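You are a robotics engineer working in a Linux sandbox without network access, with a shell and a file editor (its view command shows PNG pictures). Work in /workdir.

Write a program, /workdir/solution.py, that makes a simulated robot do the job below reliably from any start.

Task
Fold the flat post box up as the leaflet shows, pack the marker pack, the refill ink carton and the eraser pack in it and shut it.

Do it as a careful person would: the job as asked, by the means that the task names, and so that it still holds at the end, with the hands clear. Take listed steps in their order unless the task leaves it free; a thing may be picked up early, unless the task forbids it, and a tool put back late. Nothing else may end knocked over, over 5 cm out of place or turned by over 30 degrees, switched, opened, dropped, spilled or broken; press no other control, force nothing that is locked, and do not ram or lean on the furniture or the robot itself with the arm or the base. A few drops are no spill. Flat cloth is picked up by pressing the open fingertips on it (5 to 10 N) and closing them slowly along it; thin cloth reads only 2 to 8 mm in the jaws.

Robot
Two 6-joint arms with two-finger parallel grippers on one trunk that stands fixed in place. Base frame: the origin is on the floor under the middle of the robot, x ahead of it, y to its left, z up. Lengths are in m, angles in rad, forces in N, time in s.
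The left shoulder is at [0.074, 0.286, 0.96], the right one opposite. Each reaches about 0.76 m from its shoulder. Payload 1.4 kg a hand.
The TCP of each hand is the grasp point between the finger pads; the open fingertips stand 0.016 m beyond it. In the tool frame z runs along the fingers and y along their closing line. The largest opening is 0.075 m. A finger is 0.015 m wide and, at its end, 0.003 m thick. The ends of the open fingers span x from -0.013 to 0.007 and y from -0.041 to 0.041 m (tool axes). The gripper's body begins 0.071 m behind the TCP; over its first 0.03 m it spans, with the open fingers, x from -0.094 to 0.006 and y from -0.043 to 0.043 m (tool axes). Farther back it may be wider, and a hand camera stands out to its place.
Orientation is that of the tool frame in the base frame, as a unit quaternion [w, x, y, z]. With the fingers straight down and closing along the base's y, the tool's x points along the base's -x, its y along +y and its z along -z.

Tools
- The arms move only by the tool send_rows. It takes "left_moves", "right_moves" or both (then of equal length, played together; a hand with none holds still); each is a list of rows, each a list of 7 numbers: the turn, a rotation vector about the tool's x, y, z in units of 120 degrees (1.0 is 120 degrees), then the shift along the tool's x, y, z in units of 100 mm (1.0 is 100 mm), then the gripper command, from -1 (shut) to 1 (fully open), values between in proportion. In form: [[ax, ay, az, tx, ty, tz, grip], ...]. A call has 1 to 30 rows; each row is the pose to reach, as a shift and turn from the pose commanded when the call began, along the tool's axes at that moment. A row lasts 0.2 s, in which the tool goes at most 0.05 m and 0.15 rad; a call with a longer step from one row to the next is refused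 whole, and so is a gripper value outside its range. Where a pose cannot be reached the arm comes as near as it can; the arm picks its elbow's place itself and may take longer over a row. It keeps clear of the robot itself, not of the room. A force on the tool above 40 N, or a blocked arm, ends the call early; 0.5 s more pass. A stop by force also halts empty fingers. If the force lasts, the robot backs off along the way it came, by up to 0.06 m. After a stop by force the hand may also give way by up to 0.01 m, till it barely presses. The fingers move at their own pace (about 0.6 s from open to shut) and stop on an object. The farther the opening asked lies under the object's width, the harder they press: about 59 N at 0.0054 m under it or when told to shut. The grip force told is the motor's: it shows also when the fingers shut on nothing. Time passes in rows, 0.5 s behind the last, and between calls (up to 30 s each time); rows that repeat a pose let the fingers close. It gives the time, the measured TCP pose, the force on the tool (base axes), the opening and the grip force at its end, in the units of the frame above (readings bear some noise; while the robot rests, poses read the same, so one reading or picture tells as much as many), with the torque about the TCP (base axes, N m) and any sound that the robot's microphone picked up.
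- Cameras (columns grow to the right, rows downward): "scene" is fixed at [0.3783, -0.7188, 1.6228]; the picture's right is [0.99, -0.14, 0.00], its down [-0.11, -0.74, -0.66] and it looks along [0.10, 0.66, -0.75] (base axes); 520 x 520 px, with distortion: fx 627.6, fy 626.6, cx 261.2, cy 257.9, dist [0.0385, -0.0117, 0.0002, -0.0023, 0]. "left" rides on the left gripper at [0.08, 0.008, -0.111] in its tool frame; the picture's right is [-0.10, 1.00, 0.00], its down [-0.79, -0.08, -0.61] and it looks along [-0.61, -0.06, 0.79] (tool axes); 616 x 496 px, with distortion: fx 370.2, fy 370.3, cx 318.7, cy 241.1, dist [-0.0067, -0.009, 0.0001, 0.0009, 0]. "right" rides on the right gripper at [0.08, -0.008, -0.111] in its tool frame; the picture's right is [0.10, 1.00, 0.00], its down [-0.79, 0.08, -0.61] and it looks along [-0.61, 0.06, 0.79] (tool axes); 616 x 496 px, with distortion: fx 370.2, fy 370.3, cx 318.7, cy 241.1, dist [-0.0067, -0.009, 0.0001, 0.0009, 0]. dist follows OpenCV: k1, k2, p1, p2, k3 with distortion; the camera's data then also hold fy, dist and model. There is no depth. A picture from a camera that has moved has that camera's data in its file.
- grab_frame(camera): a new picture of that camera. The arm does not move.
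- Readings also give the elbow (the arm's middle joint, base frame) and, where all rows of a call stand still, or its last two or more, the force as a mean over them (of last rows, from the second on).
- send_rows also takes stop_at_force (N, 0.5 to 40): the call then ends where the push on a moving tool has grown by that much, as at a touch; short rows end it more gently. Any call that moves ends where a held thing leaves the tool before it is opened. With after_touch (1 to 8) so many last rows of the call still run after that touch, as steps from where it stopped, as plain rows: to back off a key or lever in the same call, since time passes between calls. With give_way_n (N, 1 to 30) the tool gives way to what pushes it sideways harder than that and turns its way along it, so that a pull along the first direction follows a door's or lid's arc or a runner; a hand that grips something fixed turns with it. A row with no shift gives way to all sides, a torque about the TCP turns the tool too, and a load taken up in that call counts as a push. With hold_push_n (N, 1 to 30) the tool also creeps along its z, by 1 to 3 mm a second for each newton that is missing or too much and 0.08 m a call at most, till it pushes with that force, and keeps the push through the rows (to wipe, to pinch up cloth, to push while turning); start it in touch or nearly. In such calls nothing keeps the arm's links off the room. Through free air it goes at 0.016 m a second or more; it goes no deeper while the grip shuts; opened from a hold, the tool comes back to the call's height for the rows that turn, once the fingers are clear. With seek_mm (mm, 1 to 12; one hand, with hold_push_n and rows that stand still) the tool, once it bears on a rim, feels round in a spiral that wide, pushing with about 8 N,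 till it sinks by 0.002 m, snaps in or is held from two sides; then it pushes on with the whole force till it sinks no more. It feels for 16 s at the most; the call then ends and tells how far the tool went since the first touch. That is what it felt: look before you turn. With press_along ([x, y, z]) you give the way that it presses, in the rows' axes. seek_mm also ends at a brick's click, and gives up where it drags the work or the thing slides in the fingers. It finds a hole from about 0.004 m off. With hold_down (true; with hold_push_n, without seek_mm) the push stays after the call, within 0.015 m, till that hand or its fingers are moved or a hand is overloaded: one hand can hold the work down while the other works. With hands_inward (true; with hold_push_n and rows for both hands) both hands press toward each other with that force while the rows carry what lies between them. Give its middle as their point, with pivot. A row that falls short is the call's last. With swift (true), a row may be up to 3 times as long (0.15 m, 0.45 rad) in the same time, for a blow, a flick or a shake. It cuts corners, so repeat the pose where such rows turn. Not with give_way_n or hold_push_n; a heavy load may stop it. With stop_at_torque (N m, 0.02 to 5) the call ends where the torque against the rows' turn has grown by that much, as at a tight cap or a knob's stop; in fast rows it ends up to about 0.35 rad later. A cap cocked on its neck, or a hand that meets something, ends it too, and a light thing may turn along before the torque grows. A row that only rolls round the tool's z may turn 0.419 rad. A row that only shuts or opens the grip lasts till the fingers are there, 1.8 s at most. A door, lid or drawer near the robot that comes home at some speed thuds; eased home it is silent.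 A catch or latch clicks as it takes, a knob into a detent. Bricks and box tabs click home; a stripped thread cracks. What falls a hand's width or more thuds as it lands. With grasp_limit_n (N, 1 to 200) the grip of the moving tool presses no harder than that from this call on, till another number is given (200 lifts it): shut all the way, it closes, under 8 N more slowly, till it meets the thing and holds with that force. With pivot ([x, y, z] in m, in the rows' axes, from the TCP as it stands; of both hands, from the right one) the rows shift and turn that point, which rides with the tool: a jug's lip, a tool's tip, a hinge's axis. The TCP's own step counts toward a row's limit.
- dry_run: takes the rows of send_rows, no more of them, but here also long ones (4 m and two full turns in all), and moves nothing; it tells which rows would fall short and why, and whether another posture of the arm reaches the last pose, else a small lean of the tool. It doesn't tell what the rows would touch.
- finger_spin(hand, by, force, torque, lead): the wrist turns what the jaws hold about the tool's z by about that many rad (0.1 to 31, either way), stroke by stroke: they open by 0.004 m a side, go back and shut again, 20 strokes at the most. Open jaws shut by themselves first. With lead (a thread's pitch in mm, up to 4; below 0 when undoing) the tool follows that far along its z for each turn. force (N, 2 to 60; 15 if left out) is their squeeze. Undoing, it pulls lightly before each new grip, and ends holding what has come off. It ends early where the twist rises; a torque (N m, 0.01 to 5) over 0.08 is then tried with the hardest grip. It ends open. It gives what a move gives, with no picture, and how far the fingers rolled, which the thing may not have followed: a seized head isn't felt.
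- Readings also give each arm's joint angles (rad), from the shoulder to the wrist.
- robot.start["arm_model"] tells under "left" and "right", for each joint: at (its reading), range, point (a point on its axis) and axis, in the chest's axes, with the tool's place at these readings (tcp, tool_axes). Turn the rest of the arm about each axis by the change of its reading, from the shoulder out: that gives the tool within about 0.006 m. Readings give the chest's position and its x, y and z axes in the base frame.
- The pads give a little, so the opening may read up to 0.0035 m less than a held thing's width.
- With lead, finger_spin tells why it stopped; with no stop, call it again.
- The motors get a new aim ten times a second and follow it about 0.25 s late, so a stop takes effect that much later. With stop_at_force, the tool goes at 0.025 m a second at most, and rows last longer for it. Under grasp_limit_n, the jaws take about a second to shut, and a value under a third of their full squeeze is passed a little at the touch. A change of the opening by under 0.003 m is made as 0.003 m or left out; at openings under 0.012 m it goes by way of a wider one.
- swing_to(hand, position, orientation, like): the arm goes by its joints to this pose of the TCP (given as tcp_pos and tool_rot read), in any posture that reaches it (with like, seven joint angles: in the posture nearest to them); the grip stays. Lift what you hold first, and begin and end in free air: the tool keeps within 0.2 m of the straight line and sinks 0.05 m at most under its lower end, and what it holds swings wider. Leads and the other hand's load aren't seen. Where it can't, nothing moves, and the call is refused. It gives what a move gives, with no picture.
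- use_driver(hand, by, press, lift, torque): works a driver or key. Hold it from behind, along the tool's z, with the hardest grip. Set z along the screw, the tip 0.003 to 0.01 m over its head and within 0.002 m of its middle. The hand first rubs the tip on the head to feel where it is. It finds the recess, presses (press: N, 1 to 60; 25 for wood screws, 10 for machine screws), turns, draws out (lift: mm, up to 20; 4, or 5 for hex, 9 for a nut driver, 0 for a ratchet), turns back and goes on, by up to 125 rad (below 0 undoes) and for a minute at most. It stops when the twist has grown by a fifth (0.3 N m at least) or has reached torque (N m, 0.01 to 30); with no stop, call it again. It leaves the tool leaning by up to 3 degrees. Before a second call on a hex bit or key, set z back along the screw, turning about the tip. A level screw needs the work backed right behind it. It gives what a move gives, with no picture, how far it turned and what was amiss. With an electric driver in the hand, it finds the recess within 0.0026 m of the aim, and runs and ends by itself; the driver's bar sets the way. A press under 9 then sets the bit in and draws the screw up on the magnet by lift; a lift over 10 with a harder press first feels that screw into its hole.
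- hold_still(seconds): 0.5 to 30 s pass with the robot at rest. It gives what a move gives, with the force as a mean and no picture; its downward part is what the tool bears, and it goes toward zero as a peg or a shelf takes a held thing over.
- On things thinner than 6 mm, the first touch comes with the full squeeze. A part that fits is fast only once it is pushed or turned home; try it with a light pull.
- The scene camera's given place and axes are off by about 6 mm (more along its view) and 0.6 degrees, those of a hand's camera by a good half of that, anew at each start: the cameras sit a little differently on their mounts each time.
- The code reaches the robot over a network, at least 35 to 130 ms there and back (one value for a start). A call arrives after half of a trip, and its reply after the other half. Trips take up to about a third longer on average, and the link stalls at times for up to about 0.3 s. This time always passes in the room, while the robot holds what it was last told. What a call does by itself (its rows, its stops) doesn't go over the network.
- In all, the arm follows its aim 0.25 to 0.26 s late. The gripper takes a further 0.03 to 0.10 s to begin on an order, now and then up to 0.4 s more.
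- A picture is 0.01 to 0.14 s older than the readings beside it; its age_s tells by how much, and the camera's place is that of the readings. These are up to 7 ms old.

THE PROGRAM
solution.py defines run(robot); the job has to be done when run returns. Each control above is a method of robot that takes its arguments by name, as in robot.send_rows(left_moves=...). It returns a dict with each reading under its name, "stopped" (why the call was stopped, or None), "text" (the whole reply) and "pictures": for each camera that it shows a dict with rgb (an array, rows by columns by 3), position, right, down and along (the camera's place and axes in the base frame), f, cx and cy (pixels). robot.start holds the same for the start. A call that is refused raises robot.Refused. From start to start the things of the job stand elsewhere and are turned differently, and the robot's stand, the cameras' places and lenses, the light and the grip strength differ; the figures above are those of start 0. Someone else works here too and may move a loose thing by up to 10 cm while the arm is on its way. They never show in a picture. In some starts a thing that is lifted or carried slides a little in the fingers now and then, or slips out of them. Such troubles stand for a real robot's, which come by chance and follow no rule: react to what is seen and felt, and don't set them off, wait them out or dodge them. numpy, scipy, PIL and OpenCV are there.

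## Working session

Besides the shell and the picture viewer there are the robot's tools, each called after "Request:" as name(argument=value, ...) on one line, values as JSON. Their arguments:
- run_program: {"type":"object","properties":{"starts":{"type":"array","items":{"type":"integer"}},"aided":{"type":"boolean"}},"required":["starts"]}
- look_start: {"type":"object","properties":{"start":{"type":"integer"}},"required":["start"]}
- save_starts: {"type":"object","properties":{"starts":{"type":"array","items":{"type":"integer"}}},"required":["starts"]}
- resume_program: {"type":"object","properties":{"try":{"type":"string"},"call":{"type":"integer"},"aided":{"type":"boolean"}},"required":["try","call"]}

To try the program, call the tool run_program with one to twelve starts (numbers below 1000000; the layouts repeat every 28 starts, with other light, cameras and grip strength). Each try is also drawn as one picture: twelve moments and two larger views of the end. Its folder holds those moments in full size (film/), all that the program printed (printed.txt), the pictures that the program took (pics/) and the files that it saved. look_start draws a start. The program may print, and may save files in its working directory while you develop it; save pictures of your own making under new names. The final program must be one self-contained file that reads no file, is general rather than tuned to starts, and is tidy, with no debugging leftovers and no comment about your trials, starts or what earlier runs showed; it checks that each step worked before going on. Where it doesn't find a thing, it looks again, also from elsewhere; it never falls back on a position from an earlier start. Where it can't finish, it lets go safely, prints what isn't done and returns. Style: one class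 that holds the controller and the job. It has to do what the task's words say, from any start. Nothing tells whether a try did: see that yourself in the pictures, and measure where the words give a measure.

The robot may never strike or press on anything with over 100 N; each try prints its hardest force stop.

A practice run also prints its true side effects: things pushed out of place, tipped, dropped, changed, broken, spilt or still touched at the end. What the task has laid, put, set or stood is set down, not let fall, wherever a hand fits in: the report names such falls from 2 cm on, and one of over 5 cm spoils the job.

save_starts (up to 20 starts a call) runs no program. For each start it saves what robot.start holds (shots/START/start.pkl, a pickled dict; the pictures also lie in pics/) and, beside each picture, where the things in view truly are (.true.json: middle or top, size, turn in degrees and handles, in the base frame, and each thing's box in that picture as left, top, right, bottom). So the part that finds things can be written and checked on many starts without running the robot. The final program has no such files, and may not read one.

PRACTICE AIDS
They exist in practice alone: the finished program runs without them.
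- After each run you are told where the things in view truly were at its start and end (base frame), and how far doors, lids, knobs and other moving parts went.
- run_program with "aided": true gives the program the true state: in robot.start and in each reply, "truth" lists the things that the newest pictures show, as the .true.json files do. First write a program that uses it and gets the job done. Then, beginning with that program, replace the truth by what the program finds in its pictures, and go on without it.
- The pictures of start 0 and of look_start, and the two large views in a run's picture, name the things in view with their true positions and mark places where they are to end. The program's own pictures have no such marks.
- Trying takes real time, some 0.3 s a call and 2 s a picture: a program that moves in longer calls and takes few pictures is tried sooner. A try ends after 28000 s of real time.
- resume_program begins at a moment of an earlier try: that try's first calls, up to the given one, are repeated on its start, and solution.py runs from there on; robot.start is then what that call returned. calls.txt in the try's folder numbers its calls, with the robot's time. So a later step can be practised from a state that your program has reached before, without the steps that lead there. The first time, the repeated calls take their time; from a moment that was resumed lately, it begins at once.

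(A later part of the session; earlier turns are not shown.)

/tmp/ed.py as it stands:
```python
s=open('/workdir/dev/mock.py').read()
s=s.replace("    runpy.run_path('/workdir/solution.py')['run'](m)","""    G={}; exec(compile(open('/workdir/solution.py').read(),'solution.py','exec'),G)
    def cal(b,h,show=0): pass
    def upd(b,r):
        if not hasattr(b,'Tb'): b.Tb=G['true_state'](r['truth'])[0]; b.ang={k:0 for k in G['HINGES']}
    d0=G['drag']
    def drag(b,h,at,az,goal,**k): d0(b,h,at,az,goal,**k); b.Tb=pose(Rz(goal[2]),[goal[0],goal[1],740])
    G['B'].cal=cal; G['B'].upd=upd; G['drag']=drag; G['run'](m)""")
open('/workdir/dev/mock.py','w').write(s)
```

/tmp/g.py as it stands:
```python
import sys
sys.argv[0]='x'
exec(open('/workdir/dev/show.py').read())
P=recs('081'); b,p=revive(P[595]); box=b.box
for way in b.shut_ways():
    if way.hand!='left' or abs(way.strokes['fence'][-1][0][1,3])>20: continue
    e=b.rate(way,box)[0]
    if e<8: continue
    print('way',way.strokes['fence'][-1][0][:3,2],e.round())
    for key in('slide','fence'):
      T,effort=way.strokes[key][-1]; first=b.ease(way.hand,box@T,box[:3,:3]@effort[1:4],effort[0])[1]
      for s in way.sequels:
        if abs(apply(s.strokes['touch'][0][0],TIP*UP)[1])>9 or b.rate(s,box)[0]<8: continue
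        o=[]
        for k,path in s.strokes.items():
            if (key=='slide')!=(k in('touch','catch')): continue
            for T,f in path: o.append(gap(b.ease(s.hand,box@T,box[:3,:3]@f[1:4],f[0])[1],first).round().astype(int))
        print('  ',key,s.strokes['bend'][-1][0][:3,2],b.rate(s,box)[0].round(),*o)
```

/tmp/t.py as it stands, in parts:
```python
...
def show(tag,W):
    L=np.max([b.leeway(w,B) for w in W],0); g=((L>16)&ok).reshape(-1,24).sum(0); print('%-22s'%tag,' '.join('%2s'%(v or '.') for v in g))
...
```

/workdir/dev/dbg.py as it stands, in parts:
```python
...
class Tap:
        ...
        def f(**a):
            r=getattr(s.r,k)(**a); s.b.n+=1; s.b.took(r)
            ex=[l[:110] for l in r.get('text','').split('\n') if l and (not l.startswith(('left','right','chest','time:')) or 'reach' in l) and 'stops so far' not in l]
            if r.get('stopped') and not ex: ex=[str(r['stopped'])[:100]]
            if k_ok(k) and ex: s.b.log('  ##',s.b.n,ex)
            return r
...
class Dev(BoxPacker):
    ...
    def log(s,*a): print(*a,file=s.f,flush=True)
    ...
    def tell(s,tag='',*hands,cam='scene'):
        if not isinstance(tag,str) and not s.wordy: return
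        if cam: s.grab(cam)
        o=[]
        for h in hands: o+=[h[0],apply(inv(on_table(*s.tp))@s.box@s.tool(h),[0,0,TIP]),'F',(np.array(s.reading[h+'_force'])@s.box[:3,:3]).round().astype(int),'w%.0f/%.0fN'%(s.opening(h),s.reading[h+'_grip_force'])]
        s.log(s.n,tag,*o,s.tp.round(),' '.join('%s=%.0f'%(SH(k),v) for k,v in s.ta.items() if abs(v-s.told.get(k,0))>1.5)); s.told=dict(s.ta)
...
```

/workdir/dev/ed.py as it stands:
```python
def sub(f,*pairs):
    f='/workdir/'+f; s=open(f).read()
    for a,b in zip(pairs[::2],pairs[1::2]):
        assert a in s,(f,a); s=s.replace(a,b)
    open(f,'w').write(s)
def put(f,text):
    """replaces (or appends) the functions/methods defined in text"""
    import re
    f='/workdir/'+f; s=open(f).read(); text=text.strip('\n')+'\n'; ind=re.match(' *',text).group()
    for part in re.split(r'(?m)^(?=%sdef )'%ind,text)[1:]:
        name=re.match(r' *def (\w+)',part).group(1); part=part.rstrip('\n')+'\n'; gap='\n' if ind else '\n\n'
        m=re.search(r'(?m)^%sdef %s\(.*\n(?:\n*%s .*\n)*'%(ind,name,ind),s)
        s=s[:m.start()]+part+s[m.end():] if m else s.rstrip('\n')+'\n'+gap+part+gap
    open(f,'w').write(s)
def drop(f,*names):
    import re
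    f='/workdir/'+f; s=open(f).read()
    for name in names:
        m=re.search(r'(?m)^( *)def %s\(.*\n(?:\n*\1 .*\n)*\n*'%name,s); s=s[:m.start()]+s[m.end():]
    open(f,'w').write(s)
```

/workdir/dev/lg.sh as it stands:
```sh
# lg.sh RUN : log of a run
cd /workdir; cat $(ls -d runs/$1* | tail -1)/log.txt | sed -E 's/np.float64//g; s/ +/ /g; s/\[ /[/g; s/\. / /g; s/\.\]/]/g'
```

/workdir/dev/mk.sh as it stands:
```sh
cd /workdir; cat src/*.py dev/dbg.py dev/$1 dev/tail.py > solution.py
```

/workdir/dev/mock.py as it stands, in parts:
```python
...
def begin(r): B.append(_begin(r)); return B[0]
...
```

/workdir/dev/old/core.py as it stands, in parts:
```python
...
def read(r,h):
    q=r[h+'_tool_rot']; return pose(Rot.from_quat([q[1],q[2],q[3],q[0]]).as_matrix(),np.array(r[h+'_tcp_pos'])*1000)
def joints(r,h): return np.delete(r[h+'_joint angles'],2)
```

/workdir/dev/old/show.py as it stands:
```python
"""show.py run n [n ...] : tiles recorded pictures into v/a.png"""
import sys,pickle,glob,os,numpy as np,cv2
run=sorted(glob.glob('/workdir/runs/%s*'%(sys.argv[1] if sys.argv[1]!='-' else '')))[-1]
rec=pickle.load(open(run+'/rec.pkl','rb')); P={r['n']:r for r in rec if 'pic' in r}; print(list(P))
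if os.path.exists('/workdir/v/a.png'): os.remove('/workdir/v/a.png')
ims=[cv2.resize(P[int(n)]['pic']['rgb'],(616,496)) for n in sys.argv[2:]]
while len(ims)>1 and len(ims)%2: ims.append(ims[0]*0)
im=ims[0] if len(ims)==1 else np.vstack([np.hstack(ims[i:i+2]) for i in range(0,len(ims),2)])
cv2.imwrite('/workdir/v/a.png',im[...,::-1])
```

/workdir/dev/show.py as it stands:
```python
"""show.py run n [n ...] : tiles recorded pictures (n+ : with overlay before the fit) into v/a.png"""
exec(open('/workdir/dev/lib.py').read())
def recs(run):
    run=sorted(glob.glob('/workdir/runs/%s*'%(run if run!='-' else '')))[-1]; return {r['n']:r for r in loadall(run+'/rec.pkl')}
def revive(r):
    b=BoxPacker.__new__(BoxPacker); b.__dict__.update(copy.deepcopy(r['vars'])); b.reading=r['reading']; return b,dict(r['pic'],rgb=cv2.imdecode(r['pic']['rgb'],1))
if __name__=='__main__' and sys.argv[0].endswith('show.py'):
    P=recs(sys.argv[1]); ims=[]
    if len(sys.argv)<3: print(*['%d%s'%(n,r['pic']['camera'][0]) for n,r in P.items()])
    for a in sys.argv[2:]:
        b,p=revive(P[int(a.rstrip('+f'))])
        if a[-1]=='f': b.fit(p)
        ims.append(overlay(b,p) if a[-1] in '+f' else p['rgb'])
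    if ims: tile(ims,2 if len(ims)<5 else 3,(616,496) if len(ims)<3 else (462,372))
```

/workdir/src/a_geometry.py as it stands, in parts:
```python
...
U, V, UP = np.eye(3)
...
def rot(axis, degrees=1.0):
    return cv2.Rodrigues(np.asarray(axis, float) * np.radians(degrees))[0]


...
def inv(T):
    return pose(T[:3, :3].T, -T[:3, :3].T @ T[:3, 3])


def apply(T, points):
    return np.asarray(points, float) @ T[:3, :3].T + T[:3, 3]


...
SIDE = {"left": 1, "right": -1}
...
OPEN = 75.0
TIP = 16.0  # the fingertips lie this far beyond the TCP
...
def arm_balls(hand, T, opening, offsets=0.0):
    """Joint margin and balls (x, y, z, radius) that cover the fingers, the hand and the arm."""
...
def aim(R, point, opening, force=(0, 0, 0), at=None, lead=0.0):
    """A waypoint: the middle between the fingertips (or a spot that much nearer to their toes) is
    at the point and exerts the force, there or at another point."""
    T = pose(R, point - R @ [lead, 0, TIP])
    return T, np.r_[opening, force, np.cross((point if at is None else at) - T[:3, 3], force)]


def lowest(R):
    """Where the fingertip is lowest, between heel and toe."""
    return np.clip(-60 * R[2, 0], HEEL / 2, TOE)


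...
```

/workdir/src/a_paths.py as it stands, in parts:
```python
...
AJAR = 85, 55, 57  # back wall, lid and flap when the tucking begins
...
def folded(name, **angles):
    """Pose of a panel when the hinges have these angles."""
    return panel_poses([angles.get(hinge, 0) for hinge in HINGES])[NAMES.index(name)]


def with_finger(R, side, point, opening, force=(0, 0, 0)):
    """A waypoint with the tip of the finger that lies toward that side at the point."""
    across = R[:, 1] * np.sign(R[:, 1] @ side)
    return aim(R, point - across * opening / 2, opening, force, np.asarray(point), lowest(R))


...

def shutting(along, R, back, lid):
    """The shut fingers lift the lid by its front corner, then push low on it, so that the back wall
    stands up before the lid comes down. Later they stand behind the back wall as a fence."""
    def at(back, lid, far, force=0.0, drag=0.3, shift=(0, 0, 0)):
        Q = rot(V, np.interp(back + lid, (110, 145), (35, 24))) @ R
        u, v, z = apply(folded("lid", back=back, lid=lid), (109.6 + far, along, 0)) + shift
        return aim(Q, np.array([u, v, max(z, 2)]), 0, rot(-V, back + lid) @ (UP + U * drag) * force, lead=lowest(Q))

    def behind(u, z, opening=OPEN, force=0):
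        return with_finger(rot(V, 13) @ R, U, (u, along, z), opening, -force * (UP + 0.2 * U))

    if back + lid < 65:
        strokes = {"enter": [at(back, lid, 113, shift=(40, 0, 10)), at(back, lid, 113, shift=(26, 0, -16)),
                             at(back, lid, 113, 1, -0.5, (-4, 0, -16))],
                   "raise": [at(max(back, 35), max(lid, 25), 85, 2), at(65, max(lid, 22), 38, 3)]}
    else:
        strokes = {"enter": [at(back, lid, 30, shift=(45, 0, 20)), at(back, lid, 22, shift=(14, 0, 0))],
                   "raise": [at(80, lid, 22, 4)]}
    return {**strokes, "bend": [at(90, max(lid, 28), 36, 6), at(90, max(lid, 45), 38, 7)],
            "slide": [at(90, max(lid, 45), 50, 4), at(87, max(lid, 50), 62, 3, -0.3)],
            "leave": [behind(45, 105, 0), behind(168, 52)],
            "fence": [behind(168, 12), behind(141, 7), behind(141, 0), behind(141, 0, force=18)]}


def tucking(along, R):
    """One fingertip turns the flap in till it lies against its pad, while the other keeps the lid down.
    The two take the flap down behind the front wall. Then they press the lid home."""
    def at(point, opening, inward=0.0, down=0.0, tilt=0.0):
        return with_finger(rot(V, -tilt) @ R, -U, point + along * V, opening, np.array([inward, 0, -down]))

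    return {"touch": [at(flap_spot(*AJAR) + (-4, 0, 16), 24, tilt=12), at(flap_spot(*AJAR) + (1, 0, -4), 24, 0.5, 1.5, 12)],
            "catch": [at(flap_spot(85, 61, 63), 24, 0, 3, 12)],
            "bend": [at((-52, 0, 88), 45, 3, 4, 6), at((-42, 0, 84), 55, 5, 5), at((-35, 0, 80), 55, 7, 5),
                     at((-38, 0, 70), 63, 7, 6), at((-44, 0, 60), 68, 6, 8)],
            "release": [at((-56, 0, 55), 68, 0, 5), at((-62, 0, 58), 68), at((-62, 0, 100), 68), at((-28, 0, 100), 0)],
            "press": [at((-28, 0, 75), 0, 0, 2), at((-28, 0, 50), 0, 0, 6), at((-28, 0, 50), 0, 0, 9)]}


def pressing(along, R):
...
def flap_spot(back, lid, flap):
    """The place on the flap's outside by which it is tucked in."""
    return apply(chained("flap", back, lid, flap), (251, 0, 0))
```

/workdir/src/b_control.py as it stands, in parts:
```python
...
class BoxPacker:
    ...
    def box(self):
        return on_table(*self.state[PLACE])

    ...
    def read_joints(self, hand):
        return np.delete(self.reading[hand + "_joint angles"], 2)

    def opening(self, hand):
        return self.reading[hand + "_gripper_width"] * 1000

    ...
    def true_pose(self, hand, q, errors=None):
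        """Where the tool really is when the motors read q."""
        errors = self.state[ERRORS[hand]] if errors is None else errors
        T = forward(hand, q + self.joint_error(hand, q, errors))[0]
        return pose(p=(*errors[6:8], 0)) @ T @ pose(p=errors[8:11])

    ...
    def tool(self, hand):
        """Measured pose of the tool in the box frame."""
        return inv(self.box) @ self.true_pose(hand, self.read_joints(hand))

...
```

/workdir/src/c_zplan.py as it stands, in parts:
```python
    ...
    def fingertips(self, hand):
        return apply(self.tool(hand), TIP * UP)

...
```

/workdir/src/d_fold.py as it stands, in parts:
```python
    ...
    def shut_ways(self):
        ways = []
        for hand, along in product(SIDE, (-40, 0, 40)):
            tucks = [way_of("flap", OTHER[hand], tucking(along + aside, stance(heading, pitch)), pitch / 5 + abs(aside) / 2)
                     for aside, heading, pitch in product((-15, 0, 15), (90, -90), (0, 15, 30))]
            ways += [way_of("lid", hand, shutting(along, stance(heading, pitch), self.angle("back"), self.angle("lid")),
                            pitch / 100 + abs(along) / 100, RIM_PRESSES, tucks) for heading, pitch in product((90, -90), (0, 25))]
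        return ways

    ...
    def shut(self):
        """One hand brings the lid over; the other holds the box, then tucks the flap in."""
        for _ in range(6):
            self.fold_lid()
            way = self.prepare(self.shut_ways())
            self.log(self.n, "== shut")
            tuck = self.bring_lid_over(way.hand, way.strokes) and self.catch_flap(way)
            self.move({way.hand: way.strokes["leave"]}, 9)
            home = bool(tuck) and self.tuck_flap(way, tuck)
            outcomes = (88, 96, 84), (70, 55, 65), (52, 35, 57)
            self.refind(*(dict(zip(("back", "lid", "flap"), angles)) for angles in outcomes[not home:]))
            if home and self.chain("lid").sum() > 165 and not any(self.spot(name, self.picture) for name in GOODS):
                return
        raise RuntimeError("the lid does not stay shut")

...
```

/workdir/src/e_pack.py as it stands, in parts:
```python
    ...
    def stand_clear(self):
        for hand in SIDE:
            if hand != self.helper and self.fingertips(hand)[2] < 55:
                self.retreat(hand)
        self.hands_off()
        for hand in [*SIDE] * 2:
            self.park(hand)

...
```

```bash
cd /workdir && sh dev/lg.sh 084
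```

```text
resumed 080_start7 685
carry to [414 160 107] left 3 10 
690 look l 0.71 [3 7 0] top=85(78) inner=96(101)
694 look l 0.65 [0 7 0] top=85(78) inner=96(101)
way lid left [-0.6 -0 -0.8] [-55.5 40 ] [0.6 -0.3 -0.7]
697 look r 0.66 [2 8 -0] top=85(78) inner=96(101)
701 look l 0.65 [8 6 -0] top=85(78) inner=96(101)
702 == shut
711 half l [39.4 33.6 77.5] F [4 4 3] w0/44N r [-48.6 31.4 51.4] F [-4 4 16] w8/0N [412 154 107] back=90 lbe=90 lid=47
713 slid l [31.4 34.1 88.5] F [2 -1 -2] w0/45N r [-49.1 31.1 51.6] F [-2 2 15] w8/0N [412 154 107] lid=45
716 look r 0.65 [8 8 -0] top=85(78) inner=96(101) flap=56(58) rbe=84(90)
719 touch r [-30.7 41.2 127.3] F [-1 1 5] w24/0N [413 152 108] back=86 rbe=89 lid=50
721 catch r [-40.1 39.7 111.1] F [0 0 8] w24/0N [414 157 108] back=82 lbe=91 lid=62 lw=94 flap=74
724 fence l [109.5 36.9 7 ] F [6 0 19] w75/0N r [-50.5 40 103.6] F [-1 1 5] w24/0N [413 159 107] back=90 lbe=90 lid=61 flap=64
728 tuck r [-61.5 49.8 88.8] F [-5 -2 0] w45/0N [413 159 107] lid=73 flap=58
731 tuck r [-62 51.1 91.4] F [-7 -1 7] w54/0N [413 159 107] 
734 tuck r [-13.2 61.4 84.1] F [-2 1 0] w55/3N [407 151 100] flap=67
736 tuck r [-8.8 62.5 77.2] F [-2 1 4] w64/2N [407 151 101] lid=76 flap=71
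738 tuck r [-11.8 62.5 63.4] F [-3 1 5] w67/1N [407 151 101] lid=83 flap=54
740 off r [-28.7 49.5 103.4] F [-1 1 -3] w0/44N [426 154 103] back=84 lid=71 flap=58
742 home r [-30.1 53.4 54 ] F [-1 1 14] w0/45N [426 154 103] back=87 lid=91 flap=-12
744 REFIND
748 look s 0.69 [6 6 1] back=97(52) lid=81(56) flap=84?(6)
750 look l 0.71 [5 6 -0] top=85(78) inner=96(101) back=52(52) lid=52(57) flap=72(6)
carry to [362 297 180] left 16 34 [387 222 252]
752 look l 0.53 [4 6 -0] top=85(78) inner=96(101) flap=72(6)
757 look l 0.56 [8 6 -2] top=85(78) inner=96(101) flap=72(6)
carry to [393 195 238] left 16 11 
759 look l 0.49 [7 8 -1] top=85(78) inner=96(101) flap=73(6)
763 look l 0.52 [4 6 -1] top=85(78) inner=96(101) flap=72(6)
way lid right [-0.6 -0 -0.8] [-55.5 -40 ] [0.6 0.3 -0.7]
765 look l 0.00 FAILED [4 6 -1] top=85(78) inner=96(101) flap=72(6)
765 REFIND
767 look s 0.68 [5 4 -1] top=85(78) inner=96(101) flap=72(6)
769 look l 0.56 [5 5 -0] top=85(78) inner=96(101) back=52(47) flap=72(6)
way lid right [-0.6 -0 -0.8] [-55.5 -40 ] [0.6 0.3 -0.7]
771 look l 0.00 FAILED [5 5 -1] top=85(78) inner=96(101) flap=72(6)
776 look r 0.00 FAILED [5 5 -1] top=85(78) inner=96(101) flap=72(6)
777 == shut
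786 half r [24.9 2.6 72.3] F [-2 -1 -2] w0/38N l [-63.5 -31.9 55.2] F [-4 2 15] w6/0N [384 184 -121] back=84 lid=65 flap=6
788 slid r [14.8 -0.4 84 ] F [-1 1 -1] w0/38N l [-63.7 -31.7 55 ] F [-1 2 15] w6/0N [384 184 -121] back=82 lid=63
791 look l 0.54 [-4 11 1] top=85(80) flap=72?(-6)
794 touch l [-41 5.4 114.8] F [-6 8 9] w24/0N [393 184 -127] flap=-7
796 catch l [-53.1 4 103.7] F [2 -1 4] w24/1N [390 183 -126] back=84 lid=67 flap=-13
799 fence r [97.4 -9.4 7.7] F [6 0 20] w75/0N l [-52.8 4.3 103.8] F [2 -2 2] w24/1N [390 183 -126] 
801 tuck l [-42.3 6.2 88.2] F [-7 6 2] w45/1N [389 181 -126] lid=70 flap=-22
805 tuck l [-10.7 6.1 82 ] F [-3 1 1] w55/1N [390 182 -127] back=82 lid=62 flap=-37
807 tuck l [2.3 6.5 82.8] F [-4 2 4] w55/2N [392 184 -127] back=79
811 tuck l [-3.1 7.3 73.5] F [-4 0 14] w63/2N [392 183 -127] back=82 lid=63 flap=-42
813 tuck l [-4.3 7 62.4] F [-4 0 16] w68/2N [390 182 -127] back=84 lid=69 flap=-55
815 off l [84.6 9.6 114.5] F [2 0 4] w3/8N [457 276 -126] back=38 lid=55 flap=-3
819 home l [92.7 6.6 67.6] F [2 -1 30] w3/11N [462 283 -126] back=-0 lid=94 flap=-7
821 REFIND
826 look s 0.56 [-81 -114 6] top=85(80) back=43(19) lid=3(53) flap=45(1)
828 look l 0.00 FAILED [-81 -114 6] top=85(80) back=70?(19) lid=55?(53) flap=65?(1) lw=95(89)
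831 look r 0.00 FAILED [-81 -114 6] top=85(80) back=70?(19) lid=55?(53) flap=65?(1) lw=95(89)
way lid right [-0.5 -0 -0.9] [-55.5 -40 ] [0.6 0.3 -0.7]
834 look l 0.00 FAILED [-81 -114 6] top=85(80) back=70?(19) lid=55?(53) flap=65?(1) lw=95(89)
834 REFIND
836 look s 0.76 [-13 -21 0] top=85(80) back=70(19) lid=70(53) flap=77(1) lw=95(89)
838 look l 0.00 FAILED [-13 -22 0] top=85(80) back=70(19) lid=70(53) flap=77(1) lw=95(89)
841 look r 0.50 [-13 -22 0] top=85(80) back=69(19) lid=70(53) flap=79(1) lw=95(89)
carry to [393 197 243] left 16 4 
844 look l 0.52 [-13 -22 0] top=85(80) back=69(19) lid=70(53) flap=77(1) lw=95(89)
848 look l 0.62 [-4 -18 -1] top=85(80) back=70(19) lid=68(53) flap=81(1) lw=95(89)
way lid right [-0.5 -0 -0.9] [-55.5 -40 ] [0.6 0.3 -0.7]
850 look l 0.00 FAILED [-4 -18 -1] top=85(80) back=70(19) lid=68(53)
855 look r 0.55 [-7 -28 -1] top=85(80) back=70(22) lid=68(56) flap=82(1) lw=95(89)
856 == shut
865 half r [67.9 3.5 73.2] F [4 1 1] w0/44N l [-26 -42.4 33.3] F [0 0 5] w7/0N [411 234 -115] back=49 rbe=87 lbe=87 lid=69 lw=89 flap=-0 rw=89
867 slid r [69 4.7 77.7] F [7 0 -1] w0/44N l [-26.8 -43.2 32.8] F [-1 2 6] w7/0N [411 234 -115] back=47
870 look l 0.00 FAILED [-15 -42 -2] top=85(80) back=85(44) lid=63(69) flap=82?(-0) lw=95(89)
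873 touch l [12.8 21 83.7] F [-2 1 2] w24/0N [413 239 -116] back=41
875 catch l [6.3 19.3 95.5] F [0 -1 -2] w24/0N [414 239 -116] 
878 fence r [155.9 -2 7.2] F [6 -1 20] w75/0N l [5.5 19.8 95.8] F [0 1 -2] w24/0N [414 240 -116] back=24 rbe=84 lid=58
882 tuck l [32.8 14.6 90.1] F [-1 0 -3] w45/0N [414 240 -116] 
884 tuck l [57.5 14.1 85.9] F [-1 7 0] w55/0N [414 240 -116] 
886 tuck l [69.9 14.4 83.2] F [-2 4 0] w55/0N [414 240 -117] 
888 tuck l [73.9 12.3 70.2] F [-1 1 2] w63/0N [417 241 -118] lid=55
890 tuck l [68.6 9.8 58.8] F [0 1 4] w68/0N [419 243 -119] back=19 lid=58 flap=-3
892 off l [25.4 18.2 102.6] F [0 -1 -2] w0/40N [422 245 -119] back=16 lid=60 lw=87
896 home l [31.1 -3 36 ] F [-1 0 -3] w0/41N [422 245 -119] 
898 REFIND
903 look s 0.64 [-31 -37 0] top=85(80) back=65(20) lid=25(54) flap=60?(-3)
905 look l 0.00 FAILED [-31 -37 0] top=85(80) back=70?(20) lid=55?(54) flap=65?(-3) lw=95(87)
908 look r 0.51 [-31 -37 0] back=51(20) lid=48(54) flap=84(-3) lw=95(87)
way lid right [-0.6 -0 -0.8] [-55.5 -40 ] [0.6 0.3 -0.7]
911 look l 0.00 FAILED [-31 -37 0] top=85(80) back=51(20) lid=48(54) flap=84(-3)
911 REFIND
913 look s 0.60 [-23 -21 -2] top=85(80) back=51(20) lid=49(54) flap=83(-3)
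915 look l 0.00 FAILED [-23 -21 -2] top=85(80) back=51(20) lid=49(54) flap=83(-3) lw=95(87)
918 look r 0.55 [-50 -27 0] top=85(80) back=51(20) lid=49(54) flap=82(-3) lw=95(87)
way lid right [-0.6 -0 -0.8] [-55.5 -40 ] [0.6 0.3 -0.7]
921 look l 0.00 FAILED [-50 -27 -0] top=85(80) back=51(20) lid=49(54) flap=82(-3)
926 look r 0.00 FAILED [-49 -28 -0] top=85(80) back=51(20) flap=82(-3) lw=95(87)
927 == shut
935 half r [84.8 9.6 73.5] F [2 1 0] w0/45N l [-10.1 -75.9 25.6] F [0 -1 2] w7/0N [420 248 -117] back=35 lid=67
937 slid r [76 9.1 80.5] F [3 2 1] w0/44N l [-11.1 -76.6 25.5] F [1 0 1] w7/0N [420 248 -117] back=41
940 look l 0.00 FAILED [-49 -31 -1] top=85(80) back=85(40) lid=60(67) flap=82?(-3) lw=95(87)
943 touch l [19.5 25 87.9] F [-3 5 0] w24/0N [420 249 -117] 
945 catch l [9.8 24.7 95.5] F [5 -7 -1] w24/0N [420 249 -117] 
948 fence r [155.6 2.8 7.2] F [0 0 20] w74/0N l [9.7 24.9 95.6] F [3 -5 0] w24/0N [420 249 -117] back=24 lid=57
952 tuck l [37.8 21.9 89 ] F [-1 0 -2] w45/0N [420 249 -117] 
954 tuck l [61.3 20.1 85.1] F [-3 10 -2] w55/0N [420 249 -117] 
956 tuck l [73.4 20.2 82.4] F [-3 7 -1] w55/0N [420 249 -117] 
959 tuck l [75.8 19.5 69.1] F [-2 -2 6] w63/0N [425 251 -119] back=20 flap=-6
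963 tuck l [71.9 16 57.3] F [-1 4 2] w69/0N [428 253 -121] back=13 lid=64
965 off l [29 22.8 101.5] F [0 -1 -1] w0/44N [430 254 -121] back=16 lid=60 lw=84
969 home l [35 0.6 35.8] F [1 0 -3] w0/44N [430 254 -121] 
971 REFIND
976 look s 0.69 [-49 -51 4] top=85(80) back=42(20) lid=39(54) flap=53?(-5)
978 look l 0.00 FAILED [-49 -52 4] top=85(80) back=70?(20) lid=55?(54) flap=65?(-5) lw=95(84)
981 look r 0.59 [-32 -14 -1] back=72(20) lid=82(54) flap=65?(-5) lw=95(84)
carry to [398 190 239] left 16 6 
985 look l 0.54 [11 31 3] top=85(80) back=72(20) lid=82(54) flap=65?(-5)
985 REFIND
988 look s 0.66 [-13 -19 1] top=85(80) back=71(20) lid=81(54) flap=64(-5)
990 look l 0.00 FAILED [-13 -19 1] top=85(80) back=71(20) lid=81(54) flap=64(-5) lw=95(84)
993 look r 0.57 [-13 -20 1] back=70(20) lid=82(54) flap=64(-5) lw=95(84)
carry to [392 209 252] left 16 9 
997 look l 0.00 FAILED [-13 -20 1] top=85(80) back=70(20) lid=82(54) flap=64(-5) lw=95(84)
997 REFIND
1000 look s 0.71 [-14 -19 1] top=85(80) back=71(20) lid=82(54) flap=65(-5)
1002 look l 0.00 FAILED [-14 -19 1] top=85(80) back=71(20) lid=82(54) flap=65(-5) lw=95(84)
1005 look r 0.56 [-13 -19 0] back=71(20) lid=82(54) flap=64(-5) lw=95(84)
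carry to [392 209 252] left 16 4 
1009 look l 0.00 FAILED [-13 -19 0] top=85(80) back=71(20) lid=82(54) flap=64(-5) lw=95(84)
1009 REFIND
1012 look s 0.71 [-14 -19 1] top=85(80) back=71(20) lid=82(54) flap=64(-5)
1014 look l 0.00 FAILED [-14 -19 1] top=85(80) back=71(20) lid=82(54) flap=64(-5) lw=95(84)
1017 look r 0.52 [-14 -19 1] back=70(20) lid=82(54) flap=64(-5) lw=95(84)
carry to [390 210 252] left 16 4 
1021 look l 0.00 FAILED [-14 -19 1] top=85(80) back=70(20) lid=82(54) flap=64(-5) lw=95(84)
1021 REFIND
1024 look s 0.72 [-13 -19 1] top=85(80) back=70(20) lid=82(54) flap=64(-5)
1026 look l 0.00 FAILED [-13 -19 1] top=85(80) back=70(20) lid=82(54) flap=64(-5) lw=95(84)
1029 look r 0.52 [-13 -19 1] back=70(20) lid=82(54) flap=64(-5) lw=95(84)
carry to [392 209 253] left 16 7 
1033 look l 0.00 FAILED [-13 -19 1] top=85(80) back=70(20) lid=82(54) flap=64(-5) lw=95(84)
1033 REFIND
1036 look s 0.70 [-14 -19 2] top=85(80) back=70(20) lid=82(54) flap=65(-5)
1038 look l 0.00 FAILED [-14 -19 2] top=85(80) back=70(20) lid=82(54) flap=65(-5) lw=95(84)
1041 look r 0.55 [-14 -19 1] back=70(20) lid=82(54) flap=64(-5) lw=95(84)
carry to [391 209 253] left 16 7 
1045 look l 0.00 FAILED [-14 -19 1] top=85(80) back=70(20) lid=82(54) flap=64(-5) lw=95(84)
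1045 REFIND
1048 look s 0.70 [-13 -19 1] top=85(80) back=70(20) lid=82(54) flap=65(-5)
1050 look l 0.00 FAILED [-13 -20 1] top=85(80) back=70(20) lid=82(54) flap=65(-5) lw=95(84)
1053 look r 0.55 [-13 -20 1] back=70(20) lid=82(54) flap=65(-5) lw=95(84)
carry to [392 209 253] left 16 9 
1057 look l 0.00 FAILED [-12 -20 1] top=85(80) back=70(20) lid=82(54) flap=65(-5) lw=95(84)
1057 REFIND
1060 look s 0.70 [-14 -19 1] top=85(80) back=70(20) lid=82(54) flap=65(-5)
1062 look l 0.00 FAILED [-14 -19 1] top=85(80) back=70(20) lid=82(54) flap=65(-5) lw=95(84)
1065 look r 0.54 [-13 -19 1] back=70(20) lid=82(54) flap=65(-5) lw=95(84)
carry to [392 210 252] left 16 7 
1069 look l 0.00 FAILED [-13 -19 1] top=85(80) back=70(20) lid=82(54) flap=65(-5) lw=95(84)
1069 REFIND
1072 look s 0.71 [-13 -19 1] top=85(80) back=70(20) lid=82(54) flap=65(-5)
1074 look l 0.00 FAILED [-13 -19 1] top=85(80) back=70(20) lid=82(54) flap=65(-5) lw=95(84)
1077 look r 0.53 [-13 -20 1] back=70(20) lid=82(54) flap=65(-5) lw=95(84)
carry to [392 209 252] left 16 6 
1081 look l 0.00 FAILED [-13 -19 1] top=85(80) back=70(20) lid=82(54) flap=65(-5) lw=95(84)
1081 REFIND
1084 look s 0.71 [-13 -19 1] top=85(80) back=70(20) lid=82(54) flap=65(-5)
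1086 look l 0.00 FAILED [-14 -19 1] top=85(80) back=70(20) lid=82(54) flap=65(-5) lw=95(84)
1089 look r 0.55 [-13 -19 1] back=70(20) lid=82(54) flap=65(-5) lw=95(84)
CRASH RuntimeError('could not bring the box within reach') [('run', 1951), ('run', 1947), ('shut', 1609), ('prepare', 1398)]
```

```bash
cd /workdir; cat > dev/gaps.py <<'E'
"""gaps.py run from to : nearest balls of the two arms as measured"""
import sys
sys.argv[0]='x'
exec(open('/workdir/dev/show.py').read())
P=recs(sys.argv[1]); N=['f%d'%(i%5) for i in range(10)]+['b%d'%i for i in range(6)]+['l%d'%i for i in range(7)]
for n in P:
    if not int(sys.argv[2])<=n<=int(sys.argv[3]): continue
    b,p=revive(P[n]); A,B=[arm_balls(h,b.box@b.tool(h),b.opening(h))[1] for h in SIDE]
    D=np.linalg.norm(A[:,None,:3]-B[:,:3],axis=-1)-A[:,None,3]-B[:,3]
    print(n,[(N[i//23],N[i%23],round(D.flat[i])) for i in np.argsort(D,None)[:3]],*[b.tool(h)[:3,2] for h in SIDE],'want',apply(inv(b.box)@b.true_pose('right',b.joints['right']),TIP*UP),'is',b.fingertips('right'),b.read_joints('right'))
E
python dev/gaps.py 084 716 738; python dev/show.py 084 721 724 728 731
```

```text
716 [('b0', 'f0', 52), ('b0', 'f1', 52), ('f3', 'f0', 57)] [-0.4  0.  -0.9] [ 0.2 -0.5 -0.8] want [-42.6  48.2 166.1] is [-42.6  48.2 166.1] [0.9 0.5 1.5 0.6 1.7 0.6]
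719 [('f1', 'f0', 40), ('f1', 'f0', 40), ('b0', 'f1', 42)] [-0.4  0.  -0.9] [ 0.2 -0.5 -0.9] want [-33.6  49.1 128. ] is [-37.2  51.  127.3] [0.9 0.6 1.5 0.5 1.7 0.6]
721 [('f1', 'f0', 41), ('f1', 'f0', 41), ('f0', 'f0', 41)] [-0.4  0.  -0.9] [ 0.2 -0.5 -0.8] want [-42.5  49.1 105.9] is [-41.9  46.9 111.1] [0.9 0.6 1.6 0.4 1.7 0.6]
724 [('f3', 'f0', 96), ('f3', 'f1', 102), ('f1', 'f0', 103)] [-0.2  0.  -1. ] [ 0.2 -0.5 -0.9] want [-42.5  49.1 105.9] is [-49.3  48.9 103.6] [0.9 0.6 1.6 0.4 1.7 0.6]
728 [('f3', 'f1', 91), ('f3', 'f0', 94), ('l1', 'l0', 96)] [-0.2  0.  -1. ] [-0.  -0.4 -0.9] want [-30.1  49.1  93.8] is [-60.2  59.1  88.8] [0.9 0.7 1.4 0.6 1.8 0.6]
731 [('l1', 'l0', 67), ('l2', 'l0', 69), ('f3', 'f1', 81)] [-0.2  0.  -1. ] [-0.2 -0.4 -0.9] want [-14.6  49.1  87.5] is [-60.6  60.3  91.4] [1.  0.8 1.3 0.8 2.  0.6]
734 [('l2', 'l0', 44), ('l1', 'l0', 46), ('f3', 'f1', 47)] [-0.2  0.  -1. ] [-0.1 -0.4 -0.9] want [-7.6 49.1 83.5] is [-10.8  78.2  84.1] [1.1 0.8 1.2 0.7 1.9 0.6]
736 [('f3', 'f1', 39), ('f3', 'f0', 44), ('l1', 'l0', 45)] [-0.2  0.  -1. ] [-0.  -0.4 -0.9] want [-6.6 49.1 73.5] is [-6.8 78.6 77.2] [1.1 0.8 1.2 0.7 1.9 0.6]
738 [('f3', 'f1', 36), ('f3', 'f2', 41), ('f3', 'f0', 45)] [-0.2  0.  -1. ] [-0.  -0.4 -0.9] want [-10.1  49.1  63.5] is [-9.8 79.1 63.4] [1.1 0.8 1.3 0.7 1.9 0.6]
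```

View /workdir/v/a.png

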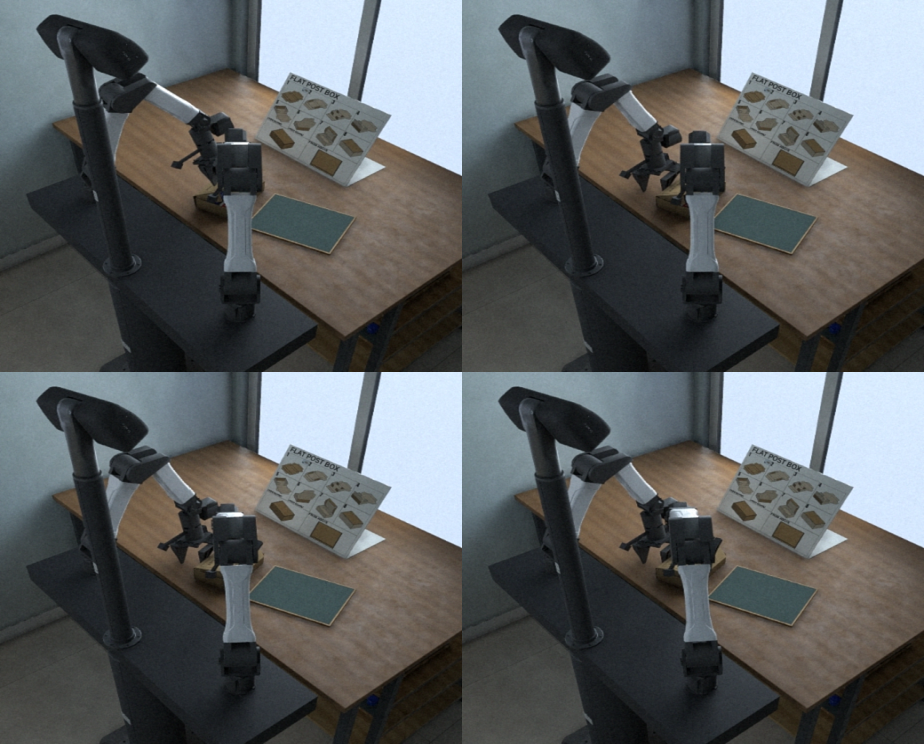

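```bash
cd /workdir && cat > /tmp/e.py <<'E'
exec(open('/workdir/dev/ed.py').read())
put('src/a_paths.py','''
def tucking(along, R):
    """One fingertip turns the flap in till it lies against its pad, while the other keeps the lid down.
    The two take the flap down behind the front wall. Then they press the lid home."""
    def at(point, inward=0.0, down=0.0, tilt=0.0, opening=58):
        return with_finger(rot(V, -tilt) @ R, -U, point + along * V, opening, np.array([inward, 0, -down]))

    return {"touch": [at(flap_spot(*AJAR) + (0, 0, 16), tilt=18), at(flap_spot(*AJAR) + (1, 0, -4), 0.5, 1.5, 18)],
            "catch": [at(flap_spot(85, 61, 66), 0.5, 3, 18)],
            "bend": [at((-52, 0, 88), 3, 4, 9), at((-42, 0, 84), 5, 5, 2), at((-35, 0, 80), 7, 5),
                     at((-38, 0, 70), 7, 6, 0, 63), at((-44, 0, 60), 6, 8, 0, 68)],
            "release": [at((-56, 0, 55), 0, 5, 0, 68), at((-62, 0, 58), opening=68), at((-62, 0, 100)), at((-28, 0, 100), opening=0)],
            "press": [at((-28, 0, z), 0, down, opening=0) for z, down in ((75, 2), (50, 6), (50, 9))]}
''')
sub('src/a_paths.py','(110, 145), (35, 24))','(110, 145), (35, 28))','at(90, max(lid, 45), 50, 4), at(87, max(lid, 50), 62, 3, -0.3)','at(90, max(lid, 45), 46, 4), at(87, max(lid, 50), 54, 3, -0.3)')
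sub('src/d_fold.py','pitch / 100 + abs(along) / 100, RIM','pitch / 100 + abs(along) / 40, RIM','''            outcomes = (88, 96, 84), (70, 55, 65), (52, 35, 57)
''','''            outcomes = (88, 96, 84), *product((55, 25), (35, 55), (60, 10))
''')
E
python /tmp/e.py; python /tmp/g.py
```

```text
way [-0.2 -0.  -1. ] 62.0
   slide [ 0.  -0.3 -1. ] 64.0 [19  7] [11  3] [12  4]
   slide [ 0.  -0.5 -0.9] 70.0 [21  8] [12  4] [13  7]
   slide [ 0.  -0.3 -1. ] 69.0 [22 11] [17  9] [17 12]
   slide [ 0.  -0.5 -0.9] 60.0 [26 13] [19 12] [20 15]
   fence [ 0.  -0.3 -1. ] 64.0 [48 43] [32 17] [24  0] [18  0] [15  5] [25 38] [32 36] [55 46] [68 64] [62 57] [49 46] [49 41]
   fence [ 0.  -0.5 -0.9] 70.0 [48 53] [33 30] [24 16] [19  6] [16  7] [26 37] [32 42] [56 56] [75 73] [69 64] [64 57] [64 58]
   fence [ 0.  -0.3 -1. ] 69.0 [50 50] [35 22] [26  7] [19  7] [16 10] [26 37] [32 40] [57 51] [69 68] [63 60] [54 50] [54 45]
   fence [ 0.  -0.5 -0.9] 60.0 [51 55] [36 33] [28 20] [23 12] [20 14] [29 39] [35 43] [58 63] [79 73] [72 66] [66 60] [66 61]
way [-0.2 -0.4 -0.9] 26.0
   slide [ 0.  -0.3 -1. ] 64.0 [21 14] [10  0] [13  4]
   slide [ 0.  -0.5 -0.9] 70.0 [21 12] [10  0] [13  5]
   slide [ 0.  -0.3 -1. ] 69.0 [20  9] [12  2] [15  6]
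   slide [ 0.  -0.5 -0.9] 60.0 [20  9] [14  4] [16  9]
   fence [ 0.  -0.3 -1. ] 64.0 [49 42] [31 21] [21  7] [16  5] [16  5] [27 36] [33 45] [53 45] [59 54] [50 55] [40 48] [40 44]
   fence [ 0.  -0.5 -0.9] 70.0 [49 42] [34 16] [25 -1] [20  4] [17  9] [27 36] [33 44] [52 46] [58 54] [46 56] [35 37] [35 33]
   fence [ 0.  -0.3 -1. ] 69.0 [48 43] [32 20] [24  5] [19 10] [16  9] [26 37] [32 43] [55 45] [58 54] [45 55] [35 42] [35 38]
   fence [ 0.  -0.5 -0.9] 60.0 [48 41] [32 15] [24 -2] [19  3] [15 12] [25 35] [32 40] [52 44] [58 57] [47 55] [37 37] [37 34]
```

```bash
cd /workdir && cat > /tmp/e.py <<'E'
exec(open('/workdir/dev/ed.py').read())
put('src/a_paths.py','''
def shutting(along, R, back, lid):
    """The shut fingers lift the lid by its front corner, then push low on it, so that the back wall
    stands up before the lid comes down. Later one stands on the table and the other is a fence for the box."""
    def at(back, lid, far, force=0.0, drag=0.3, shift=(0, 0, 0)):
        Q, (u, v, z) = rot(V, 36) @ R, apply(folded("lid", back=back, lid=lid), (109.6 + far, along, 0)) + shift
        return aim(Q, np.array([u, v, max(z, 2)]), 0, rot(-V, back + lid) @ (UP + U * drag) * force, lead=lowest(Q))

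    def behind(u, z, opening=OPEN, force=0, tilt=18):
        return with_finger(rot(V, tilt) @ R, U, (u, along, z), opening, -force * (UP + 0.2 * U))

    if back + lid < 65:
        strokes = {"enter": [at(back, lid, 113, shift=(40, 0, 10)), at(back, lid, 113, shift=(26, 0, -16)),
                             at(back, lid, 113, 1, -0.5, (-4, 0, -16))],
                   "raise": [at(max(back, 35), max(lid, 25), 85, 2), at(65, max(lid, 22), 38, 3)]}
    else:
        strokes = {"enter": [at(back, lid, 30, shift=(45, 0, 20)), at(back, lid, 22, shift=(14, 0, 0))],
                   "raise": [at(80, lid, 22, 4)]}
    return {**strokes, "bend": [at(90, max(lid, 28), 36, 6), at(90, max(lid, 45), 38, 7)],
            "slide": [at(90, max(lid, 45), 46, 4), at(87, max(lid, 50), 54, 3, -0.3)],
            "leave": [behind(55, 100, 0, tilt=36), behind(166, 48)],
            "fence": [behind(166, 12), behind(138, 7), behind(138, 0), behind(138, 0, force=18)]}
''')
sub('src/a_paths.py','''at((-42, 0, 84), 5, 5, 2), at((-35, 0, 80), 7, 5),
                     at((-38, 0, 70), 7, 6, 0, 63), at((-44, 0, 60), 6, 8, 0, 68)],''','''at((-42, 0, 84), 5, 5, 3), at((-35, 0, 80), 6, 5, 3, 52),
                     at((-38, 0, 70), 6, 6, 3), at((-44, 0, 58), 5, 8, 3, 64)],''','at((-56, 0, 55), 0, 5, 0, 68), at((-62, 0, 58), opening=68)','at((-57, 0, 55), 0, 5), at((-62, 0, 58))')
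E
python /tmp/e.py; python /tmp/g.py | head -9; cat > dev/z.py <<'E'
class Enough(Exception): pass
def run(robot):
    b=begin(robot); b.quiet=False; f=Dev.fold_lid; c=[]
    def g(s):
        c.append(1)
        if len(c)>TRIES: raise Enough()
        f(s)
    Dev.fold_lid=g
    b.shut(); b.log('SHUT'); b.stand_clear(); b.tell('gone')
TRIES=1
E
sh dev/mk.sh z.py; for a in "080_start4 637" "080_start7 685"; do timeout 300 python dev/mock.py $a 2>&1 | tail -12; done
```

```text
way [-0.3 -0.  -1. ] 61.0
   slide [ 0.1 -0.3 -1. ] 66.0 [27 16] [15  8] [16  8]
   slide [ 0.  -0.5 -0.9] 70.0 [29 17] [16  9] [17 11]
   slide [ 0.1 -0.3 -1. ] 70.0 [32 20] [20 14] [21 15]
   slide [ 0.  -0.5 -0.9] 62.0 [33 22] [23 16] [23 17]
   fence [ 0.1 -0.3 -1. ] 66.0 [50 57] [36 33] [34 27] [28 19] [24 20] [39 52] [45 59] [58 60] [81 77] [72 71] [62 58] [62 53]
   fence [ 0.  -0.5 -0.9] 70.0 [51 56] [37 33] [35 27] [29 19] [25 22] [40 52] [45 58] [58 69] [81 86] [73 77] [66 71] [66 72]
   fence [ 0.1 -0.3 -1. ] 70.0 [52 58] [39 36] [36 30] [29 22] [25 22] [40 51] [46 57] [60 65] [81 81] [73 74] [66 61] [66 57]
   fence [ 0.  -0.5 -0.9] 62.0 [54 58] [40 36] [38 31] [32 24] [29 26] [43 53] [48 57] [61 75] [83 86] [75 79] [69 73] [69 74]
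resumed 080_start4 637
way lid left [-0.6 -0.  -0.8]
639 == shut
661 REFIND
SHUT
 mock ok 666 calls 52.6 s
resumed 080_start7 685
carry to [439. 285. 239.] left 16 14 
way lid right [-0.5 -0.4 -0.7] [-55.5 -40. ] [ 0.6  0.5 -0.6]
700 == shut
call 710 arms gap 6
call 711 arms gap 8
722 REFIND
SHUT
 mock ok 728 calls 92.0 s
```

Request:
resume_program(try="080_start7", call=685, aided=true)

```text
start 7: the program ran to its end; ended at 1596 s after 65 calls; force stops 0; side effects: none; picture: runs/085_start7/film.png
truly, at the start (base frame, m): flat post box middle [0.388, 0.288, 0.741], turned -58.0 degrees; marker pack middle [0.516, -0.147, 0.758], turned -157.0 degrees; flat post box inside top [0.389, 0.289, 0.743], turned -58.0 degrees; refill ink carton middle [0.504, -0.06, 0.76], turned -164.0 degrees; eraser pack middle [0.448, 0.004, 0.757], turned -152.0 degrees; flat post box front wall middle [0.315, 0.243, 0.741], turned to -0.0 degrees (shut 90.0, open 0.0); flat post box wall top middle [0.292, 0.228, 0.741], turned to -0.0 degrees (shut 90.0, open 0.0); flat post box inner wall middle [0.269, 0.214, 0.741], turned to -0.0 degrees (shut 90.0, open 0.0); flat post box right front ear middle [0.375, 0.144, 0.741], turned to -0.0 degrees (shut 90.0, open 0.0); flat post box left front ear middle [0.252, 0.34, 0.741], turned to -0.0 degrees (shut 90.0, open 0.0); flat post box right side middle [0.449, 0.19, 0.741], turned to 0.0 degrees (shut 90.0, open 0.0); flat post box left side middle [0.327, 0.386, 0.741], turned to 0.0 degrees (shut 90.0, open 0.0); flat post box back wall middle [0.461, 0.333, 0.741], turned to -0.0 degrees (shut 90.0, open 0.0); flat post box right back ear middle [0.521, 0.235, 0.741], turned to 0.0 degrees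 (shut 90.0, open 0.0); flat post box left back ear middle [0.399, 0.431, 0.741], turned to 0.0 degrees (shut 90.0, open 0.0); flat post box lid middle [0.529, 0.376, 0.741], turned to -0.0 degrees (shut 90.0, open 0.0)
truly, at the end (base frame, m): flat post box middle [0.443, 0.293, 0.741], turned 147.0 degrees; marker pack middle [0.425, 0.272, 0.752], turned -30.0 degrees; flat post box inside top [0.442, 0.292, 0.743], turned 147.0 degrees; refill ink carton middle [0.483, 0.288, 0.754], turned -34.0 degrees; eraser pack middle [0.419, 0.332, 0.751], turned -34.0 degrees; flat post box lid flap middle [0.396, 0.222, 0.907], turned to 5.2 degrees (shut 90.0, open 0.0); flat post box right lid wing middle [0.33, 0.278, 0.833], turned to 92.0 degrees (shut 90.0, open 0.0); flat post box lid middle [0.393, 0.216, 0.831], turned to 49.6 degrees (shut 90.0, open 0.0); flat post box right back ear middle [0.356, 0.278, 0.766], turned to 85.6 degrees (shut 90.0, open 0.0); flat post box right side middle [0.367, 0.343, 0.766], turned to 89.2 degrees (shut 90.0, open 0.0); flat post box wall top middle [0.475, 0.342, 0.79], turned to 77.6 degrees (shut 90.0, open 0.0); flat post box back wall middle [0.4, 0.227, 0.758], turned to 44.2 degrees (shut 90.0, open 0.0); flat post box right front ear middle [0.423, 0.376, 0.766], turned to 89.6 degrees (shut 90.0, open 0.0); flat post box inner wall middle [0.473, 0.339, 0.767], turned to 101.3 degrees (shut 90.0, open 0.0); flat post box front wall middle [0.477, 0.345, 0.766], turned to 89.5 degrees (shut 90.0, open 0.0); flat post box left back ear middle [0.464, 0.207, 0.766], turned to 86.4 degrees (shut 90.0, open 0.0)
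truly, parts that move: flat post box front wall turns from 90 (shut) to 0 (open) degrees: -0 at the start, -0 to 90.6 on the way, 89.5 at the end; flat post box wall top turns from 90 (shut) to 0 (open) degrees: -0 at the start, -0 to 77.6 on the way, 77.6 at the end; flat post box inner wall turns from 90 (shut) to 0 (open) degrees: -0 at the start, -0 to 101.4 on the way, 101.3 at the end; flat post box right front ear turns from 90 (shut) to 0 (open) degrees: -0 at the start, -0 to 90.1 on the way, 89.6 at the end; flat post box left front ear turns from 90 (shut) to 0 (open) degrees: -0 at the start, -0 to 90 on the way, 90 at the end; flat post box right side turns from 90 (shut) to 0 (open) degrees: 0 at the start, 0 to 89.2 on the way, 89.2 at the end; flat post box left side turns from 90 (shut) to 0 (open) degrees: 0 at the start, 0 to 89.6 on the way, 89.6 at the end; flat post box back wall turns from 90 (shut) to 0 (open) degrees: -0 at the start, -0 to 90.5 on the way, 44.2 at the end
```

```bash
cd /workdir && sh dev/lg.sh 085 | head -40
```

```text
resumed 080_start7 685
carry to [439 285 239] left 16 14 
690 look l 0.74 [4 7 -0] top=85(78) inner=96(101)
695 look l 0.73 [8 10 -0] top=85(78) inner=96(101)
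way lid right [-0.5 -0.4 -0.7] [-55.5 -40 ] [0.6 0.5 -0.6]
697 look l 0.65 [8 10 -0] top=85(78) inner=96(101)
702 look r 0.69 [8 14 -0] top=85(78) inner=96(101)
703 == shut
712 half r [19.9 -7.1 79.4] F [8 -1 4] w0/44N l [-69.2 -34.3 54.6] F [-4 0 14] w7/0N [431 273 -121] back=90 rbe=90 lbe=90 lid=52
714 slid r [17.7 -5.9 78.8] F [18 -1 0] w0/43N l [-69.7 -33.9 55 ] F [-5 1 14] w7/0N [431 273 -121] lid=54
717 look l 0.60 [7 15 -1] top=85(78) inner=96(101) back=85(90) flap=47(58) rbe=84(90)
720 touch l [-32 -15.3 126.5] F [2 -1 1] w58/0N [432 275 -121] 
722 catch l [-40.8 -15.9 103.7] F [1 -1 3] w58/0N [431 274 -121] lid=61 flap=66
725 fence r [93.4 -10.6 9.8] F [-3 2 21] w75/0N l [-39.8 -15.1 103.8] F [2 -1 2] w58/0N [432 276 -121] flap=70
729 tuck l [-31.6 -14.7 94.1] F [-3 1 -3] w58/0N [432 276 -121] back=86 lid=68 flap=76
731 tuck l [-22.4 -14.1 90.8] F [-7 1 2] w58/1N [433 276 -121] lid=66 flap=96
733 tuck l [-19.7 -14.6 86.9] F [-10 4 1] w53/2N [433 276 -121] flap=110
735 tuck l [-20.8 -14.7 72.6] F [-8 1 4] w56/3N [433 276 -121] lid=74 flap=114
737 tuck l [-20.7 -14.9 64.6] F [-2 -2 9] w64/1N [433 276 -121] lid=77 flap=107
739 off l [-42.2 -13.3 109.5] F [-4 3 1] w0/44N [439 277 -122] back=84 lid=67 flap=64
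741 home l [-44 -17.2 55.5] F [-1 -2 14] w0/45N [439 277 -122] back=87 lid=91 flap=-8
743 REFIND
748 look s 0.69 [3 2 -1] top=85(78) inner=96(101) back=56(52) lid=11(55) flap=41?(7)
750 look l 0.77 [6 5 -0] top=85(78) inner=96(101) back=46(44) lid=48(50) flap=9(5)
CRASH Enough() [('run', 1957), ('run', 1952), ('shut', 1607), ('g', 1949)]
```

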